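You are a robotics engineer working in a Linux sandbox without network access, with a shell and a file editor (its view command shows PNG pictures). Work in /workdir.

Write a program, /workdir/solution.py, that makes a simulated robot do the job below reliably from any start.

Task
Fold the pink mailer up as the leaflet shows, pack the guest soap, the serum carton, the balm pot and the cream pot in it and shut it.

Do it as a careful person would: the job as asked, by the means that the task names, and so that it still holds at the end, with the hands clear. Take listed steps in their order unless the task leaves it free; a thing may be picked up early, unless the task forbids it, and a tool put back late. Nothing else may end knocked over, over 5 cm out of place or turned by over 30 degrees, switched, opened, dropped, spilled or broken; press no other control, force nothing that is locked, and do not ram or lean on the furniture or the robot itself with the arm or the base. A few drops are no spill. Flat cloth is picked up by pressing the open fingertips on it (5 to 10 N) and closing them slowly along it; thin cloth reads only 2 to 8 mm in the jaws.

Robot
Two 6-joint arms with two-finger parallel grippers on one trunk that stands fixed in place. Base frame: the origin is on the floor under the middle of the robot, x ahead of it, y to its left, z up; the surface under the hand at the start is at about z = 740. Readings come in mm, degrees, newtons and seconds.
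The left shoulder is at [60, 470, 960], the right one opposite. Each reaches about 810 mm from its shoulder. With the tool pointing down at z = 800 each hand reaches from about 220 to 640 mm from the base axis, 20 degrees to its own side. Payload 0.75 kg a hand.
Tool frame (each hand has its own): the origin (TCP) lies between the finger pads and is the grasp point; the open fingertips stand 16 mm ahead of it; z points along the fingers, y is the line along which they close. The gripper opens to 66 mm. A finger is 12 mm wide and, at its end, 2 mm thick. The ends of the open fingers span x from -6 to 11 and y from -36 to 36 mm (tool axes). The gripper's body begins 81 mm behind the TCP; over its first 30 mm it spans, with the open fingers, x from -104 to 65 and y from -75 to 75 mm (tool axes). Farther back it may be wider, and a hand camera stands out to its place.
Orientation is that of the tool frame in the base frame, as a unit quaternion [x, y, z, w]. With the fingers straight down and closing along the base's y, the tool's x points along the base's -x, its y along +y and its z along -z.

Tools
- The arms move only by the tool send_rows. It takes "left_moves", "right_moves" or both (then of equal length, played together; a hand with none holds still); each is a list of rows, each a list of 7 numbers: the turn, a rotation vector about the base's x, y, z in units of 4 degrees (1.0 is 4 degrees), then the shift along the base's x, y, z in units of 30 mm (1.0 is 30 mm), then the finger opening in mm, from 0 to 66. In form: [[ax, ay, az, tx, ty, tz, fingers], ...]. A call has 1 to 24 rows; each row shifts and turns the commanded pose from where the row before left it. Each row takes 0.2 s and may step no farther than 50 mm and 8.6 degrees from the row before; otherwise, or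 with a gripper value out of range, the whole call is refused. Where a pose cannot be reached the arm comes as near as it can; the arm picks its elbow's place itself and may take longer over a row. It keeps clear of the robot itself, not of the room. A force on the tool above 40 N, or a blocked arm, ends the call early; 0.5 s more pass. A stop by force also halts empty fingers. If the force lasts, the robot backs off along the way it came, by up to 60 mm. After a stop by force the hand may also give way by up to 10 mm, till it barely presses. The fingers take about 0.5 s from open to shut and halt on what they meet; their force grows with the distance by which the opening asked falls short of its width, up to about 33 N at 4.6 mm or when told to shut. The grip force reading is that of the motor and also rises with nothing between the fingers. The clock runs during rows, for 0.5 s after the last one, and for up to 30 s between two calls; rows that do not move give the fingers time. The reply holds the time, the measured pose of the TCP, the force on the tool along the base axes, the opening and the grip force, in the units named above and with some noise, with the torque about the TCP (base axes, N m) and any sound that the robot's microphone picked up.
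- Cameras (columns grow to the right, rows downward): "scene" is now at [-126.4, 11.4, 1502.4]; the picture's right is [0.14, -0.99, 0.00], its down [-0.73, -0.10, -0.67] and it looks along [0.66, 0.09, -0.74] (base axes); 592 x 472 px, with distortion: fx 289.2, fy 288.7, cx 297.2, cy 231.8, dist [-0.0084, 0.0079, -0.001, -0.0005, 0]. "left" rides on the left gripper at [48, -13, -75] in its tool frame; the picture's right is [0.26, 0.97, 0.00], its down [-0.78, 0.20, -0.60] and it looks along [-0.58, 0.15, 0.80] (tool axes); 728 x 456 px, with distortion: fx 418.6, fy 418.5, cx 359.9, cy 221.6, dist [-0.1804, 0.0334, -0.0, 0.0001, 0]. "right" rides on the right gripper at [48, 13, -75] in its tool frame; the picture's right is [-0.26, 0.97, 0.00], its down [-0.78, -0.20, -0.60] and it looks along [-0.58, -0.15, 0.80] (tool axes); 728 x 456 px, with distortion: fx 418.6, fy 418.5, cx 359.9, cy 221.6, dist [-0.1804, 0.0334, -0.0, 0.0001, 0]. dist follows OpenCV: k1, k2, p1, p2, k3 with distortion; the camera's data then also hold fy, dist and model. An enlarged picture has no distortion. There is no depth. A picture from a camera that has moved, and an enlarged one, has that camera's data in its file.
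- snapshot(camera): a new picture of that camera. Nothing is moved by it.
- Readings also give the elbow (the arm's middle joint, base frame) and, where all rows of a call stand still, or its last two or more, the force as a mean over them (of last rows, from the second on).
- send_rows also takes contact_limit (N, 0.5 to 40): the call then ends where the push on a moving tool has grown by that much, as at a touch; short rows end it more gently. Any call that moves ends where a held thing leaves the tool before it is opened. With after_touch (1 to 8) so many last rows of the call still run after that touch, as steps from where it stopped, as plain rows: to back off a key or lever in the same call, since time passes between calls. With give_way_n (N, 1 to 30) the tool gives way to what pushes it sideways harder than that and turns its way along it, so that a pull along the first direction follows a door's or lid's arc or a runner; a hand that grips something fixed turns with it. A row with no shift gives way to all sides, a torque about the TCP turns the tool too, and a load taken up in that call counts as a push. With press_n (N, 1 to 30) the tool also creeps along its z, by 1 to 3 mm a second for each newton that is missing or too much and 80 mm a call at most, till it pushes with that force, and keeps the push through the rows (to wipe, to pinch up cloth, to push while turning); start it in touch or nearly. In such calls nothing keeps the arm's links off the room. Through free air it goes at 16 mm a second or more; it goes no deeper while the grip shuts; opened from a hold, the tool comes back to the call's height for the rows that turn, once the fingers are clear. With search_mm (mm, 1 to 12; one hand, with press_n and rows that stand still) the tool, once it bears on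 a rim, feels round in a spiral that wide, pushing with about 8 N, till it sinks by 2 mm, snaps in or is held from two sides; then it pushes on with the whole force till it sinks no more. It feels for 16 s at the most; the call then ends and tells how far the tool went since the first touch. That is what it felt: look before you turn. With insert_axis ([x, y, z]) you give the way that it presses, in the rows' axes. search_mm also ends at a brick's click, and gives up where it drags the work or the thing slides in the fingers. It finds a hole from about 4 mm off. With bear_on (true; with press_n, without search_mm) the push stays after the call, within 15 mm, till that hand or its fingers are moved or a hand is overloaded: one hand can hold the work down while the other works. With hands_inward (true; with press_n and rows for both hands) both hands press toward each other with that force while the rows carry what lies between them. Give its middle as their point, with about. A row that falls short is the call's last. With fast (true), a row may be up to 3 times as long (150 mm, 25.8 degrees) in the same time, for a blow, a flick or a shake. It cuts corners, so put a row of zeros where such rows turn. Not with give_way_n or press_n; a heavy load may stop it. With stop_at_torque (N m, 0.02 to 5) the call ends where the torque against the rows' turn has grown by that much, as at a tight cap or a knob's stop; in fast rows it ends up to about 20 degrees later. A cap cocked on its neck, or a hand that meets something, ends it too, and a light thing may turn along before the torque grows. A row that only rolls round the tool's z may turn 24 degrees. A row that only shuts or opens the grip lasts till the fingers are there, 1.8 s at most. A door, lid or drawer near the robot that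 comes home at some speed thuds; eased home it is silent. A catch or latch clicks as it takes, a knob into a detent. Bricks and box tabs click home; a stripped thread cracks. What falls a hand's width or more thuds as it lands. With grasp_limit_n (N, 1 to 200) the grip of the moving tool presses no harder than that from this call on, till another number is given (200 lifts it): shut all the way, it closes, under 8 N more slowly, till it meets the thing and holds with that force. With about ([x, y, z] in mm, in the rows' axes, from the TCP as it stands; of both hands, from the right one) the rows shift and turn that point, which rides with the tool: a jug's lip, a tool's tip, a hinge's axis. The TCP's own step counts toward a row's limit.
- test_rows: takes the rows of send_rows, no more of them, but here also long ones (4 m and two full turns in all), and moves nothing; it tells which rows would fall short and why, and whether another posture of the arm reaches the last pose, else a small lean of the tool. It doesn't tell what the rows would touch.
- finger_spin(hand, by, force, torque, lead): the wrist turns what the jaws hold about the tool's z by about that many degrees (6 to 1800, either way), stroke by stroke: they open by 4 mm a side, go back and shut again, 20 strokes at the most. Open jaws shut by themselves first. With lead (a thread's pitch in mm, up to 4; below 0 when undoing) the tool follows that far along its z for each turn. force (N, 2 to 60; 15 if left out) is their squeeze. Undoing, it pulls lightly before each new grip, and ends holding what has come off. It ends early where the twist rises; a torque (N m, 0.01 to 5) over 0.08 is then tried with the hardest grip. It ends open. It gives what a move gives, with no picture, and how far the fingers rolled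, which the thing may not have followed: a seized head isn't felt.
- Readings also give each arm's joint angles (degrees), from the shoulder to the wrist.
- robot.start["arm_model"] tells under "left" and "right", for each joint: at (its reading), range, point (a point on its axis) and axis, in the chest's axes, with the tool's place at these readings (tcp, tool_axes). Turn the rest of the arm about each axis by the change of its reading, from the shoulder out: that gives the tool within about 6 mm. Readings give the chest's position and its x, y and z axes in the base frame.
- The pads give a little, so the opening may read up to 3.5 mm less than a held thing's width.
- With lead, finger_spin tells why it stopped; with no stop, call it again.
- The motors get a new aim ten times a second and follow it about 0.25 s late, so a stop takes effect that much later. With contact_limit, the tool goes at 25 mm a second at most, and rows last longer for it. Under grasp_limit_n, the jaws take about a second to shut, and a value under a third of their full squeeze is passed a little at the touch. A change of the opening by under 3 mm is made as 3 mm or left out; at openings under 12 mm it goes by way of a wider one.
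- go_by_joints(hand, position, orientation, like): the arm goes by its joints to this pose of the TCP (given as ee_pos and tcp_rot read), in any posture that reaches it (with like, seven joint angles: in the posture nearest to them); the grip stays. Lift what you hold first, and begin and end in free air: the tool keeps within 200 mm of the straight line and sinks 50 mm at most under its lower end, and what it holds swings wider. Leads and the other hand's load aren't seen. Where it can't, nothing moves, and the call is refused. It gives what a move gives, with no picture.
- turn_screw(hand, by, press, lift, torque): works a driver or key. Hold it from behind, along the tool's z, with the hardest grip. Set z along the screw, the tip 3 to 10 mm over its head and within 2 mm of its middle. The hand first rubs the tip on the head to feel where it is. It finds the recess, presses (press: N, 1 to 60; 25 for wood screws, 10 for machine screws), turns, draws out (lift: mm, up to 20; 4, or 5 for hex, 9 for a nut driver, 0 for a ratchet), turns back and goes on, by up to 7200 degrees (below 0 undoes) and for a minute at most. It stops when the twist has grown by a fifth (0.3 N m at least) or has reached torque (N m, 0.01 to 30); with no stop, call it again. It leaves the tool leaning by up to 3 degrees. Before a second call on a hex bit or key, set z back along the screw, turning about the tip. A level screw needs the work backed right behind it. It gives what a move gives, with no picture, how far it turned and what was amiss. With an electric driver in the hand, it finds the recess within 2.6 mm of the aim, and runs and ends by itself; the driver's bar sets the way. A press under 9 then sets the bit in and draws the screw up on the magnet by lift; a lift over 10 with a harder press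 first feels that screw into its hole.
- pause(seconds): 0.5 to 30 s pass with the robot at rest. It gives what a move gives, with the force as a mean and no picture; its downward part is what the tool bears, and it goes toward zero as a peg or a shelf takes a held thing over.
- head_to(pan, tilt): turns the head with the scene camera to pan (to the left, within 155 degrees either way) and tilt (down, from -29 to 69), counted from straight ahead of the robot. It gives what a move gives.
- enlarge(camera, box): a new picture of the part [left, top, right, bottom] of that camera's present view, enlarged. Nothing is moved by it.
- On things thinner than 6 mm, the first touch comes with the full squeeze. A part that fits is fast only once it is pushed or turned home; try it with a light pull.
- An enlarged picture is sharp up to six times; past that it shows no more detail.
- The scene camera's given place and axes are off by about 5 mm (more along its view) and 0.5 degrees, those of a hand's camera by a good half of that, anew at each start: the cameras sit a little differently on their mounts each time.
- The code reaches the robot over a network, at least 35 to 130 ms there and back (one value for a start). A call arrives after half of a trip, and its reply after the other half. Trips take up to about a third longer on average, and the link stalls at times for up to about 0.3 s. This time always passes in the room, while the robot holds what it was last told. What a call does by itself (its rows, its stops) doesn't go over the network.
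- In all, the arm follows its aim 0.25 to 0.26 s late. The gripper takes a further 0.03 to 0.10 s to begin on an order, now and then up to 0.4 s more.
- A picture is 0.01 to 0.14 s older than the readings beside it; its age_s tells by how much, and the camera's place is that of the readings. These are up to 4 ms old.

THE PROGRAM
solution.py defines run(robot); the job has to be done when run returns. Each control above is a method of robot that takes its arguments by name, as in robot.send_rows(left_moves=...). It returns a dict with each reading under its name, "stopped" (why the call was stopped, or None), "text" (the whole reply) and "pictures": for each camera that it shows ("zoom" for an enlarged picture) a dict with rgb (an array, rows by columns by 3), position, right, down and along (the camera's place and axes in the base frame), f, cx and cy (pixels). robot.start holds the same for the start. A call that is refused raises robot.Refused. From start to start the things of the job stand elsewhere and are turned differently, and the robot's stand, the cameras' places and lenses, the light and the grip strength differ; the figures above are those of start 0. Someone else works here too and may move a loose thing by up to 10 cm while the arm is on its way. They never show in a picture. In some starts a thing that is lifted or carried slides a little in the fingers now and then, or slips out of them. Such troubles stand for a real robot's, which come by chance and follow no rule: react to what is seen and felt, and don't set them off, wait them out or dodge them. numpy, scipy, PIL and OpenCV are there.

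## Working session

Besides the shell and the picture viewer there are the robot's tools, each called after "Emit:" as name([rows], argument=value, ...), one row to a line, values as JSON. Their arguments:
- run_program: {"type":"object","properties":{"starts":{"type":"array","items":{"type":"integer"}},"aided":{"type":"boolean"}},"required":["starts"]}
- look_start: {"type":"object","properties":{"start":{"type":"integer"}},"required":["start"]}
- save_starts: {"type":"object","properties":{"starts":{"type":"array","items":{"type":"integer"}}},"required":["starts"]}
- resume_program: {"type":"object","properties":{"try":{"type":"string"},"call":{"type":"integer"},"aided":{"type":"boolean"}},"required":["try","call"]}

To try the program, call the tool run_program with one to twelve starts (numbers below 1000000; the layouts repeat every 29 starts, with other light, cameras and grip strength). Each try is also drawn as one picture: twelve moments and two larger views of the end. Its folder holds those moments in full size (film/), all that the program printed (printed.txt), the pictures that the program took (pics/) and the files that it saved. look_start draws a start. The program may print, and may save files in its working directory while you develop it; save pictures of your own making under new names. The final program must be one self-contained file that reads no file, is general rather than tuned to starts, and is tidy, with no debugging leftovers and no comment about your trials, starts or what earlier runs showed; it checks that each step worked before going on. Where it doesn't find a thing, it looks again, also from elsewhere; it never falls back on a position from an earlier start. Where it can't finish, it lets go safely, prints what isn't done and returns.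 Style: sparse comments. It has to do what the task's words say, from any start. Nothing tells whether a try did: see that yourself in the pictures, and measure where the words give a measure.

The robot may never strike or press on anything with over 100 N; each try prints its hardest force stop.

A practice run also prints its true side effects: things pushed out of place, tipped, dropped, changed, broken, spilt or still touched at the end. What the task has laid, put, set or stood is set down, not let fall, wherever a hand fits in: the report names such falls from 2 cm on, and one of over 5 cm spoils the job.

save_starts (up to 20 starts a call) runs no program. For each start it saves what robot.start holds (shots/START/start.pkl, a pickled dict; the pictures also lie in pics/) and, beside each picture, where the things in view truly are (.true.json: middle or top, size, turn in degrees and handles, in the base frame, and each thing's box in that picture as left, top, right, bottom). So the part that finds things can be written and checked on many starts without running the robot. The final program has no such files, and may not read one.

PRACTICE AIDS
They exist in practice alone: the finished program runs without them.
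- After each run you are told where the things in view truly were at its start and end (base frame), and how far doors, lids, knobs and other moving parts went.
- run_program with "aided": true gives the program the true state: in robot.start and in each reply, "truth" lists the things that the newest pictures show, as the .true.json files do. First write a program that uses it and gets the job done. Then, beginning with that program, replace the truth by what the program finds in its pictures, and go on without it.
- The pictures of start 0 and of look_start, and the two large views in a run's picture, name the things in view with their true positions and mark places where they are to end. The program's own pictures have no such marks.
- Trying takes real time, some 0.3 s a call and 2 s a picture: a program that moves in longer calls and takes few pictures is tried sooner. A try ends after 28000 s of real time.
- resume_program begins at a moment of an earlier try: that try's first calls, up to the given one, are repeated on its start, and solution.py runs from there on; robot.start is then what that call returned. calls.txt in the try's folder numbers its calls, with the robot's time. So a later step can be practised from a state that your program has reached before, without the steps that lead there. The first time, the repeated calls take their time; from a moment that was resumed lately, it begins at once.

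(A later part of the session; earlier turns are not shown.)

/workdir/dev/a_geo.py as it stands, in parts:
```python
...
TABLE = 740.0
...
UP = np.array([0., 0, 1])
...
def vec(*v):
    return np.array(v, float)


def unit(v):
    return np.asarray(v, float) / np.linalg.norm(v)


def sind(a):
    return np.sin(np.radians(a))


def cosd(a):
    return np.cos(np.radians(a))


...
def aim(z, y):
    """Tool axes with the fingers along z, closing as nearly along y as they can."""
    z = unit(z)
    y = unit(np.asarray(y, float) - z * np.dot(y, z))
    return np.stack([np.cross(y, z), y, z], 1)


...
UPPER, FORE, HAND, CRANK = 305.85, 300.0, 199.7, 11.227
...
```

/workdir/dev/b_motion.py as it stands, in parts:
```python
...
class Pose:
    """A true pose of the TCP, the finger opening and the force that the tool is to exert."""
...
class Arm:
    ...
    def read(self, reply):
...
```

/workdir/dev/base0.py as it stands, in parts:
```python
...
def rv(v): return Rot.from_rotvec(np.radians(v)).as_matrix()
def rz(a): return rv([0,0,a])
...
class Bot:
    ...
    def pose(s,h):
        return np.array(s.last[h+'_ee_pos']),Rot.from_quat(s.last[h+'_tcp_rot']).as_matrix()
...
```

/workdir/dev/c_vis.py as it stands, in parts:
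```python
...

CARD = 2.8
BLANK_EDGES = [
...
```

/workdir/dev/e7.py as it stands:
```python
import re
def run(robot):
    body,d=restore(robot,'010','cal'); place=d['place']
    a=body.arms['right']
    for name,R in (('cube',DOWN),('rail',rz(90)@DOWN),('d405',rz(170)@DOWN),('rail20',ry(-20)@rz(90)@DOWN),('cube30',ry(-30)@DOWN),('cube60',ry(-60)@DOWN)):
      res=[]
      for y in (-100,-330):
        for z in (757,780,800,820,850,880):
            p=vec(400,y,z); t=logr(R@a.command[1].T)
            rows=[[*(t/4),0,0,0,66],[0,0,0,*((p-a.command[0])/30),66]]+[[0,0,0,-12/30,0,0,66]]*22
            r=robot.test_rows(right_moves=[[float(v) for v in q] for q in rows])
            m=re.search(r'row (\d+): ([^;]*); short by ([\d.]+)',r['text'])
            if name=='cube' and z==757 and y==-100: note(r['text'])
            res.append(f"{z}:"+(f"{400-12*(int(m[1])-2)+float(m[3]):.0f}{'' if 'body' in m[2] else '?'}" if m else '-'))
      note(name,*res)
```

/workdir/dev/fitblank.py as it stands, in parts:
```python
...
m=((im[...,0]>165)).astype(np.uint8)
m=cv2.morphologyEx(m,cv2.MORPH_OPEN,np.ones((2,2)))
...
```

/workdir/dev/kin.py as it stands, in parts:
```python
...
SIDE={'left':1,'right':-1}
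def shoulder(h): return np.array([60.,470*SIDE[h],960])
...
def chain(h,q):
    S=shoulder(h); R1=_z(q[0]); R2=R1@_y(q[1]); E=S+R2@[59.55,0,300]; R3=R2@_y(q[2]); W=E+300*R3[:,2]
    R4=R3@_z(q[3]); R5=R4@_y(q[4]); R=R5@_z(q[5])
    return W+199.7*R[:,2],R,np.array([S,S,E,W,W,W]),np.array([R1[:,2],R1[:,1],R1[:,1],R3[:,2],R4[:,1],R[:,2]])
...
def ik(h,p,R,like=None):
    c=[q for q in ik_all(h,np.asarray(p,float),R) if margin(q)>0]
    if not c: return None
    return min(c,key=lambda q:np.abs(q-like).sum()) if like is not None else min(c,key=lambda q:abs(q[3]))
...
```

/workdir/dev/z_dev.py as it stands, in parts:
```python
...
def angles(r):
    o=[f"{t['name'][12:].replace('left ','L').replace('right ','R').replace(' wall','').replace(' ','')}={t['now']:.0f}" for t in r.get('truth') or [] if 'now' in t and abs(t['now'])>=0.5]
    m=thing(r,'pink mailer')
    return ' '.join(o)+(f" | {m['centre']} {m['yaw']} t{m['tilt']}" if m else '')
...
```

```bash
cd /workdir
cd dev && cat > c_model.py <<'E'


# ---------------------------------------------------------------- the mailer
# Its frame: origin under the middle of the base, x along it to the right, y to the back.

CARD = 2.8


def mirrored(half):
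    return half + [(-x, y) for x, y in half[::-1]]


def panels():
    """name: (parent, a point of the crease, the way out from it, outline), all in the flat blank."""
    ear = [(90, 60.1), (138.8, 60.1), (142.5, 63.8), (142.5, 96.6), (117.7, 110.5), (90, 112.2)]
    found = {
        'base': (None, (0, 0), (0, 1), mirrored([(93.3, -56.5), (93.3, 56.5)])),
        'front': ('base', (0, -56.5), (0, -1),
                  mirrored([(90, -56.5), (90, -114.3), (11, -114.3), (9.5, -108.8), (5.5, -104.8), (.1, -103.3)])),
        'back': ('base', (0, 56.5), (0, 1), mirrored([(90, 56.5), (90, 114.7)])),
        'lid': ('back', (0, 114.7), (0, 1), mirrored([(82.3, 114.7), (82.3, 223.9)])),
        'tuck': ('lid', (0, 223.9), (0, 1),
                 mirrored([(77.4, 223.9), (77.4, 254), (75.7, 262.3), (70.6, 269.7), (64, 274), (55.5, 275.8)]))}
    for side, k in SIDE.items():
        for name, parent, crease, outline in (
                ('front ear', 'front', 90, [(x, -y) for x, y in ear]),
                ('back ear', 'back', 90, ear),
                ('outer', 'base', 93.3, [(93.3, -57.8), (151.4, -57.8), (151.4, 57.8), (93.3, 57.8)]),
                ('top', side + ' outer', 151.4, [(151.4, -53.9), (158.2, -53.6), (158.2, 53.6), (151.4, 53.9)]),
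                ('inner', side + ' top', 158.2, [(158.2, -53.6), (214.4, -50.6), (214.4, 50.6), (158.2, 53.6)]),
                ('wing', 'lid', 82.3, [(82.3, 117.8), (90.2, 119), (98.5, 122.9), (107, 129.5), (115, 138.4),
                                       (123, 149.7), (131, 163.5), (131, 200.1), (82.3, 217.2)])):
            found[side + ' ' + name] = (parent, (-k * crease, 0), (-k, 0), [(-k * x, y) for x, y in outline])
    return found


PANELS = panels()


def fold(angles):
    """For each panel, the turn and shift that take it from the flat blank to its place."""
    frames = {}
    for name, (parent, crease, out, _) in PANELS.items():
        if parent is None:
            frames[name] = (np.eye(3), np.zeros(3))
            continue
        R0, t0 = frames[parent]
        R, c = rv(angles.get(name, 0) * vec(out[1], -out[0], 0)), vec(*crease, CARD / 2)
        frames[name] = (R0 @ R, t0 + R0 @ (c - R @ c))
    return frames


def frame(place):
    return rz(place[2]), vec(place[0], place[1], TABLE)


def tool(lean, camera):
    """Tool axes. lean: degrees by which the hand leans toward x and y; camera: bearing of the camera's side."""
    z = -rv(vec(-lean[1], lean[0], 0)) @ UP
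    return aim(z, np.cross(z, vec(cosd(camera), sind(camera), 0)))


def tip_pose(place, p, R, gap=0.0, finger=0, force=(0, 0, 0)):
    """The pose that puts a fingertip (-1, 1: by the tool's y; 0: between them) at p of the mailer's frame."""
    M, origin = frame(place)
    return Pose(origin + M @ (vec(*p) - R @ vec(0, finger * (gap / 2 + .5), 16.5)), M @ R, gap, M @ vec(*force))
E
cat > off.py <<'E'
# offline design checks
import glob
for f in sorted(glob.glob('/workdir/dev/[a-y]_*.py')): exec(open(f).read())
from scipy.spatial import cKDTree
np.set_printoptions(precision=1,suppress=True,linewidth=170)
def boxpts(x,y,z,st=7):
    g=[np.linspace(a,b,max(2,int(abs(b-a)/st)+1)) for a,b in (x,y,z)]
    P=np.stack(np.meshgrid(*g,indexing='ij'),-1); m=np.ones(P.shape[:3],bool); m[1:-1,1:-1,1:-1]=False
    return P[m]
def handpts(side,gap):
    parts={}
    F=[]
    for z in np.arange(16,-73,-4.):
        o=np.interp(-z,[-16,0,20,35,50,73],[2,7.5,17,23,26,26]); i=np.interp(-z,[-16,0,20,72],[0,.5,3,7]); w=np.interp(-z,[-16,50,73],[5.5,27,20])
        for s in(1,-1): F+=[[x,s*(gap/2+y),z] for x in np.linspace(-w,w,5) for y in (i,o)]
    parts['finger']=np.array(F)
    parts['rail']=boxpts((-20,20),(-75,75),(-73,-97)); parts['motor']=boxpts((-32,32),(-35,35),(-97,-215))
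    parts['d405']=np.vstack([boxpts((-110,-62),(-22,22),(-87,-133)),boxpts((-62,-20),(-15,15),(-100,-125))])
    c=-13*SIDE[side]; parts['cube']=boxpts((25,66),(c-12,c+12),(-76,-98))
    return parts
def cloud(side,pose):
    parts={k:pose.p+v@pose.R.T for k,v in handpts(side,pose.gap).items()}
    q=ik(side,pose.p,pose.R)
    if q is not None:
        _,_,P,A=chain(side,q); E,W=P[2],P[3]; a=unit(np.cross(A[3],UP)); b=np.cross(A[3],a)
        parts['fore']=np.array([W+(E-W)*t+28*(cosd(u)*a+sind(u)*b) for t in np.linspace(0,1,30) for u in range(0,360,45)])
    return q,parts
def panelpts(place,angles,st=3):
    M,O=frame(place); out={}
    for n,(R,t) in fold(angles).items():
        poly=np.array(PANELS[n][3],np.float32); lo,hi=poly.min(0),poly.max(0)
        G=[(x,y,1.4) for x in np.linspace(lo[0],hi[0],int((hi[0]-lo[0])/st)+2) for y in np.linspace(lo[1],hi[1],int((hi[1]-lo[1])/st)+2) if cv2.pointPolygonTest(poly,(float(x),float(y)),True)>-.2]
        out[n]=O+(np.array(G)@R.T+t)@M.T
    return out
def check(tag,poses,place=None,angles=None,near=8):
    msg=[];C={}
    for s,p in poses.items():
        q,parts=cloud(s,p); C[s]=parts; allp=np.vstack(list(parts.values()))
        W=np.linalg.norm(p.p-HAND*p.R[:,2]-shoulder(s))
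        plate=np.hypot(np.maximum(allp[:,0]-170,0),np.maximum(allp[:,2]-850,0)).min()
        low=min(v[:,2].min() for k,v in parts.items() if k!='finger')-TABLE
        msg.append(f"{s[0]}: W{W:.0f} q{None if q is None else q[3:].round(0)} plate{plate:.0f}"+(f" low{low:.0f}" if low<40 else ''))
        if angles is not None:
            for n,P in panelpts(place,angles).items():
                T=cKDTree(P)
                for k,v in parts.items():
                    d=T.query(v)[0].min()-1.4
                    if d<near: msg.append(f"{k}/{n}:{d:.0f}")
    if len(C)==2:
        best=min((cKDTree(a).query(b)[0].min(),k,l) for k,a in C['left'].items() for l,b in C['right'].items())
        msg.append(f"hands {best[0]:.0f} {best[1]}/{best[2]}")
    print(tag,'|',' '.join(msg))
E
sed -i 's/^CARD = 2.8$//' c_vis.py && git -C /workdir status 2>/dev/null | head -1; mv c_vis.py d_vis.py; mv d_cal.py e_cal.py; mkdir -p old; mv base0.py cal1.py cal2.py cal3.py e2.py e3.py e4.py e5.py e6.py e7.py fitblank.py kin.py servo*.py vis.py old/; cat > t1.py <<'E'
from off import *
C=vec(385,-110,-120)
T=lambda *a,**k: tip_pose(C,*a,**k)
for cam in (0,180):
  for hc in (0,90,180,270):
    H=T((-60,15,3),tool((-20,-10),hc))
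    check(f'front scoop cam{cam} hc{hc}',{'left':H,'right':T((50,-116,0),tool((0,-5),cam),62,1 if cam==0 else -1)},C,{})
for cam in (0,180):
    check(f'tuck scoop cam{cam}',{'right':T((40,278,0),tool((0,5),cam),62,-1 if cam==0 else 1)})
    check(f'wing scoop cam{cam}',{'right':T((100,213,0),tool((2,5),cam-19.5),62,-1 if cam==0 else 1)})
for cam in (90,270):
    check(f'right scoop cam{cam}',{'right':T((218,0,0),tool((5,0),cam),62,1 if cam==90 else -1)})
    check(f'left scoop cam{cam}',{'left':T((-218,0,0),tool((-5,0),cam),62,-1 if cam==90 else 1)})
    check(f'left roll cam{cam}',{'left':T((-85,-10,10),tool((0,-10),cam),10)})
    check(f'right roll cam{cam}',{'right':T((85,-10,10),tool((0,-10),cam),10)})
print(tool((0,0),0),tool((0,0),90))
E
python3 t1.py
```

```text
front scoop cam0 hc0 | l: W587 q[ -18.   58. -101.] plate167 finger/base:-0 r: W424 q[-7. 44.  5.] plate33 finger/base:3 finger/front:0 hands 21 rail/d405
front scoop cam0 hc90 | l: W587 q[-18.  58. 165.] plate153 finger/base:-0 r: W424 q[-7. 44.  5.] plate33 finger/base:3 finger/front:0 hands 14 d405/d405
front scoop cam0 hc180 | l: W587 q[-18.  58.  79.] plate167 finger/base:-0 r: W424 q[-7. 44.  5.] plate33 finger/base:3 finger/front:0 hands 21 rail/d405
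front scoop cam0 hc270 | l: W587 q[-18.  58. -15.] plate167 finger/base:-0 r: W424 q[-7. 44.  5.] plate33 finger/base:3 finger/front:0 hands 12 cube/d405
front scoop cam180 hc0 | l: W587 q[ -18.   58. -101.] plate167 finger/base:-0 r: W424 q[  -7.   44. -175.] plate33 finger/base:3 finger/front:0 hands 58 rail/cube
front scoop cam180 hc90 | l: W587 q[-18.  58. 165.] plate153 finger/base:-0 r: W424 q[  -7.   44. -175.] plate33 finger/base:3 finger/front:0 hands 48 rail/cube
front scoop cam180 hc180 | l: W587 q[-18.  58.  79.] plate167 finger/base:-0 r: W424 q[  -7.   44. -175.] plate33 finger/base:3 finger/front:0 hands 24 d405/rail
front scoop cam180 hc270 | l: W587 q[-18.  58. -15.] plate167 finger/base:-0 r: W424 q[  -7.   44. -175.] plate33 finger/base:3 finger/front:0 hands 48 rail/cube
tuck scoop cam0 | r: W569 q[  4.  73. -41.] plate241
wing scoop cam0 | r: W484 q[  6.  54. -23.] plate268
tuck scoop cam180 | r: W569 q[  4.  73. 139.] plate241
wing scoop cam180 | r: W484 q[  6.  54. 157.] plate237
right scoop cam90 | r: W287 q[   5.   22. -115.] plate11
left scoop cam90 | l: W587 q[ -5.  74. 168.] plate187
left roll cam90 | l: W583 q[  5.  65. 152.] plate124
right roll cam90 | r: W393 q[-16.  40. -86.] plate40
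right scoop cam270 | r: W287 q[ 5. 22. 65.] plate60
left scoop cam270 | l: W587 q[ -5.  74. -12.] plate187
left roll cam270 | l: W583 q[  5.  65. -28.] plate163
right roll cam270 | r: W393 q[-16.  40.  94.] plate91
[[ 1.  0.  0.]
 [ 0. -1.  0.]
 [ 0.  0. -1.]] [[ 0.  1.  0.]
 [ 1. -0.  0.]
 [ 0.  0. -1.]]
```

```bash
cd /workdir && ls -la . dev && cat dev/a_geo.py dev/b_motion.py
```

```text
.:
total 68
drwxr-xr-x  9 agent agent  4096 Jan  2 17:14 .
drwxr-xr-x 22 root  root   4096 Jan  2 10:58 ..
drwxr-xr-x  2 agent agent  4096 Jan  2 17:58 __pycache__
drwxr-xr-x  3 agent agent  4096 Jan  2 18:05 dev
drwxr-xr-x  2 agent agent  4096 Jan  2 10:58 pics
drwxr-xr-x 25 agent agent  4096 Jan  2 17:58 runs
drwxr-xr-x 31 agent agent  4096 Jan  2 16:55 shots
-rw-r--r--  1 agent agent 24941 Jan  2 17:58 solution.py
drwxr-xr-x  3 agent agent  4096 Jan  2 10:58 start0
drwxr-xr-x  2 agent agent  4096 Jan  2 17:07 tmp

dev:
total 80
drwxr-xr-x 3 agent agent 4096 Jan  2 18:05 .
drwxr-xr-x 9 agent agent 4096 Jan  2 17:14 ..
-rw-r--r-- 1 agent agent 3482 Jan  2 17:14 a_geo.py
-rw-r--r-- 1 agent agent 7476 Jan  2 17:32 b_motion.py
-rw-r--r-- 1 agent agent 3062 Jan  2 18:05 c_model.py
-rw-r--r-- 1 agent agent  902 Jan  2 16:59 cam.py
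-rw-r--r-- 1 agent agent 5772 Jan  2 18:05 d_vis.py
-rw-r--r-- 1 agent agent 1467 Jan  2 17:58 e8.py
-rw-r--r-- 1 agent agent 1599 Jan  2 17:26 e9.py
-rw-r--r-- 1 agent agent 3760 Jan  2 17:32 e_cal.py
-rwxr-xr-x 1 agent agent  111 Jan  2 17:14 mk.sh
-rw-r--r-- 1 agent agent  884 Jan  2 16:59 mont.py
-rwxr-xr-x 1 agent agent  128 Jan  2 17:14 o.sh
-rw-r--r-- 1 agent agent 2912 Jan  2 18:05 off.py
drwxr-xr-x 2 agent agent 4096 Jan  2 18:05 old
-rw-r--r-- 1 agent agent 1178 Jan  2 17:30 plot.py
-rw-r--r-- 1 agent agent  915 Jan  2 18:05 t1.py
-rw-r--r-- 1 agent agent 2974 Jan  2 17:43 z_dev.py
import numpy as np
import cv2
from scipy.optimize import least_squares
from scipy.spatial.transform import Rotation

TABLE = 740.0
SIDE = {'left': 1, 'right': -1}
DOWN = np.array([[-1., 0, 0], [0, 1, 0], [0, 0, -1]])
UP = np.array([0., 0, 1])


class Failed(Exception):
    pass


def vec(*v):
    return np.array(v, float)


def unit(v):
    return np.asarray(v, float) / np.linalg.norm(v)


def sind(a):
    return np.sin(np.radians(a))


def cosd(a):
    return np.cos(np.radians(a))


def atand(y, x):
    return np.degrees(np.arctan2(y, x))


def wrap(a, period=360):
    return (a + period / 2) % period - period / 2


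def rv(v):
    return cv2.Rodrigues(np.radians(np.asarray(v, float)))[0]


def logr(R):
    return np.degrees(Rotation.from_matrix(R).as_rotvec())


def rx(a):
    c, s = cosd(a), sind(a)
    return np.array([[1, 0, 0], [0, c, -s], [0, s, c]])


def ry(a):
    c, s = cosd(a), sind(a)
    return np.array([[c, 0, s], [0, 1, 0], [-s, 0, c]])


def rz(a):
    c, s = cosd(a), sind(a)
    return np.array([[c, -s, 0], [s, c, 0], [0, 0, 1]])


def aim(z, y):
    """Tool axes with the fingers along z, closing as nearly along y as they can."""
    z = unit(z)
    y = unit(np.asarray(y, float) - z * np.dot(y, z))
    return np.stack([np.cross(y, z), y, z], 1)


# ---------------------------------------------------------------- kinematics

LIMITS = np.array([[-175, 175], [-104, 70], [2, 178], [-175, 175], [-105, 126], [-175, 175]], float)
UPPER, FORE, HAND, CRANK = 305.85, 300.0, 199.7, 11.227


def shoulder(side):
    return vec(60, 470 * SIDE[side], 960)


def chain(side, q):
    """TCP, tool axes, and a point and the direction of each joint's axis."""
    S, R1 = shoulder(side), rz(q[0])
    R2 = R1 @ ry(q[1])
    R3 = R2 @ ry(q[2])
    R4 = R3 @ rz(q[3])
    R = R4 @ ry(q[4]) @ rz(q[5])
    E = S + R2 @ vec(59.55, 0, 300)
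    W = E + FORE * R3[:, 2]
    return (W + HAND * R[:, 2], R, np.array([S, S, E, W, W, W]),
            np.array([UP, R1[:, 1], R1[:, 1], R3[:, 2], R4[:, 1], R[:, 2]]))


def fk(side, q):
    return chain(side, q)[:2]


def postures(side, p, R):
    W = p - HAND * R[:, 2] - shoulder(side)
    d = np.linalg.norm(W)
    if not 60 < d < UPPER + FORE - 1:
        return []
    q1 = atand(W[1], W[0])
    lift = np.degrees(np.arccos((UPPER ** 2 + d * d - FORE ** 2) / (2 * UPPER * d)))
    q2 = atand(np.hypot(W[0], W[1]), W[2]) - lift - CRANK
    q3 = np.degrees(np.arccos((d * d - UPPER ** 2 - FORE ** 2) / (2 * UPPER * FORE))) + CRANK
    M = (rz(q1) @ ry(q2 + q3)).T @ R
    q5 = np.degrees(np.arccos(np.clip(M[2, 2], -1, 1)))
    return [vec(q1, q2, q3, atand(s * M[1, 2], s * M[0, 2]), s * q5, atand(s * M[2, 1], -s * M[2, 0]))
            for s in (1, -1)]


def slack(q):
    return np.minimum(q - LIMITS[:, 0], LIMITS[:, 1] - q).min()


def ik(side, p, R, like=None):
    found = postures(side, p, R)
    if not found:
        return None
    if like is None:
        return found[0]
    return min((like + wrap(q - like) for q in found), key=lambda q: np.abs(q - like).sum())


def gravity(side, q):
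    p, R, P, A = chain(side, q)
    S, E, W = P[0], P[2], P[3]
    centres = np.array([S + .68 * (E - S), E + .35 * (W - E), E + .83 * (W - E), W + 45 * R[:, 2],
                        p + R @ vec(-22, 0, -105)])
    carried = np.triu(np.ones((6, 6)))[:, 1:] * vec(.83, .30, .37, .12, .59)
    arm = carried @ centres - carried.sum(1)[:, None] * P
    return 9.81e-3 * (A[:, 1] * arm[:, 0] - A[:, 0] * arm[:, 1])


# ---------------------------------------------------------------- motion

STIFFNESS = vec(1.3, 4.6, 3.96, 1.2, 1.7, 1e3)
PLAY = vec(.29, 0, 0, .08, .09, .3)
PLAY_PER_LOAD = vec(0, .105, .145, 0, 0, 0)
SAG = vec(0, -.18, -.18, -.7, -.45, 0)


class Pose:
    """A true pose of the TCP, the finger opening and the force that the tool is to exert."""

    def __init__(self, p, R, gap=0.0, force=(0, 0, 0)):
        self.p, self.R, self.gap, self.force = np.array(p, float), R, gap, np.array(force, float)

    def but(self, shift=(0, 0, 0), gap=None, force=None):
        return Pose(self.p + shift, self.R, self.gap if gap is None else gap,
                    self.force if force is None else force)

    def toward(self, other, t):
        return Pose(self.p + t * (other.p - self.p), rv(t * logr(other.R @ self.R.T)) @ self.R,
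                    self.gap + t * (other.gap - self.gap), self.force + t * (other.force - self.force))


class Arm:
    """Turns true poses into rows, allowing for the joints' offsets, sag, play and give."""

    def __init__(self, side, reply):
        self.side = side
        self.offset, self.mount = np.zeros(6), np.zeros(6)
        self.read(reply)
        self.resync()

    def read(self, reply):
        s = self.side
        self.read_pose = (vec(*reply[s + '_ee_pos']), Rotation.from_quat(reply[s + '_tcp_rot']).as_matrix())
        q = np.delete(reply[s + '_joint angles'], 2) * vec(-SIDE[s], 1, 1, -SIDE[s], 1, -SIDE[s])
        fine = ik(s, *self.read_pose, like=q)
        self.q = fine if fine is not None and np.abs(fine - q).max() < 1 else q
        self.gap = reply[s + '_finger_gap']
        self.felt = vec(*reply[s + '_ft_force'])

    def resync(self, command=None):
        self.command = command or self.read_pose
        self.goal = Pose(*self.pose(), gap=float(np.clip(self.gap, 0, 66)))
        self.want, self.target = self.q.copy(), self.q.copy()
        self.way, self.bias = np.zeros(6), np.zeros(6)

    def pose(self):
        return fk(self.side, self.q + self.offset)

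    def miss(self):
        return self.pose()[0] - self.goal.p

    def row(self, goal):
        q = ik(self.side, goal.p, goal.R, like=self.target + self.offset)
        if q is None or slack(q - self.offset) < 0:
            raise Failed('the %s arm cannot reach %s' % (self.side, goal.p.round()))
        _, _, P, A = chain(self.side, q)
        self.target = q - self.offset
        weight, push = gravity(self.side, q), np.cross(A, goal.p - P) @ goal.force / 1000
        want = self.target + push / STIFFNESS
        self.way, self.want = np.clip(self.way + (want - self.want) / .04, -1, 1), want
        play = PLAY + PLAY_PER_LOAD * np.abs(weight - push)
        p, R = fk(self.side, want + self.bias + SAG * weight + play * self.way)
        shift, turn = p - self.command[0], logr(R @ self.command[1].T)
        part = min(1, 49 / (np.linalg.norm(shift) + 1e-9), 8.5 / (np.linalg.norm(turn) + 1e-9))
        self.command = (self.command[0] + part * shift, rv(part * turn) @ self.command[1])
        self.goal = goal
        return [*(part * turn / 4), *(part * shift / 30), float(np.clip(goal.gap, 0, 66))]

    def learn(self, gain=.3):
        """The robot's commanded pose drifts; a rest in free air shows where to."""
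        (p, R), (p0, R0) = self.read_pose, fk(self.side, self.target + self.bias)
        self.command = (self.command[0] + gain * (p - p0), rv(gain * logr(R @ R0.T)) @ self.command[1])

    def trim(self):
        short = self.target - self.q
        self.bias += short * np.where(short * self.way > 0, .9, .4)
        self.want = self.want - short * (np.abs(short) > .06)


class Body:
    def __init__(self, robot):
        self.robot = robot
        self.reply = robot.start
        self.arms = {s: Arm(s, robot.start) for s in SIDE}

    def call(self, name, **args):
        reply = getattr(self.robot, name)(**args)
        if 'left_ee_pos' in reply:
            self.reply = reply
            for arm in self.arms.values():
                arm.read(reply)
        return reply

    def look(self, camera, box=None):
        if box is None:
            return self.call('snapshot', camera=camera)['pictures'][camera]
        return self.call('enlarge', camera=camera, box=[int(b) for b in box])['pictures']['zoom']

    def play(self, tracks, **options):
        """Sends dense poses, one to a row."""
        count = max(len(t) for t in tracks.values())
        for first in range(0, count, 24):
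            rows = {s + '_moves': [self.arms[s].row(t[min(i, len(t) - 1)])
                                   for i in range(first, min(count, first + 24))] for s, t in tracks.items()}
            reply = self.call('send_rows', **rows, **options)
            if reply['stopped'] or 'out of reach' in reply['text']:
                for s in tracks:
                    self.arms[s].resync()
                raise Failed(reply['stopped'] or [l for l in reply['text'].split('\n') if 'out of reach' in l][0])

    def go(self, paths, step=25, turn=6, rest=0, **options):
        """Straight lines through the poses; the hands keep time with each other."""
        paths = {s: [self.arms[s].goal] + (p if isinstance(p, list) else [p]) for s, p in paths.items()}
        tracks = {s: [] for s in paths}
        for i in range(1, max(len(p) for p in paths.values())):
            legs = {s: (p[min(i - 1, len(p) - 1)], p[min(i, len(p) - 1)]) for s, p in paths.items()}
            n = max(max(1, np.linalg.norm(b.p - a.p) / step, np.linalg.norm(logr(b.R @ a.R.T)) / turn,
                        np.linalg.norm(b.force - a.force) / 5) for a, b in legs.values())
            n = int(np.ceil(n - 1e-6))
            for s, (a, b) in legs.items():
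                tracks[s] += [a.toward(b, (k + 1) / n) for k in range(n)]
        self.play({s: t + t[-1:] * rest for s, t in tracks.items()}, **options)

    def swing(self, goals):
        """Joint by joint through free air."""
        ends = {s: (self.arms[s].target + self.arms[s].offset, ik(s, g.p, g.R)) for s, g in goals.items()}
        if any(b is None for a, b in ends.values()):
            raise Failed('a place is out of reach')
        n = 1
        while True:
            tracks = {s: [Pose(*fk(s, a + (b - a) * k / n), goals[s].gap) for k in range(n + 1)]
                      for s, (a, b) in ends.items()}
            if all(np.linalg.norm(v.p - u.p) < 36 and np.linalg.norm(logr(v.R @ u.R.T)) < 7.5
                   for t in tracks.values() for u, v in zip(t, t[1:])):
                break
            n += 1 + n // 8
        for s in goals:
            self.arms[s].bias[:] = 0
        self.play({s: t[1:] + t[-1:] for s, t in tracks.items()})
        for s in goals:
            self.arms[s].learn()

    def settle(self, *sides, within=1.1, tries=3):
        """Trims out what the hands still miss in free air."""
        for _ in range(tries):
            off = [self.arms[s] for s in sides if np.linalg.norm(self.arms[s].miss()) > within]
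            if not off:
                break
            for arm in off:
                arm.trim()
            self.play({arm.side: [arm.goal] * 2 for arm in off})

    def home(self, side, pose):
        """Goes there by an absolute command, so that the commanded pose is known from now on."""
        self.call('go_by_joints', hand=side, position=pose.p.tolist(),
                  orientation=Rotation.from_matrix(pose.R).as_quat().tolist())
        self.arms[side].resync((pose.p, pose.R))
```

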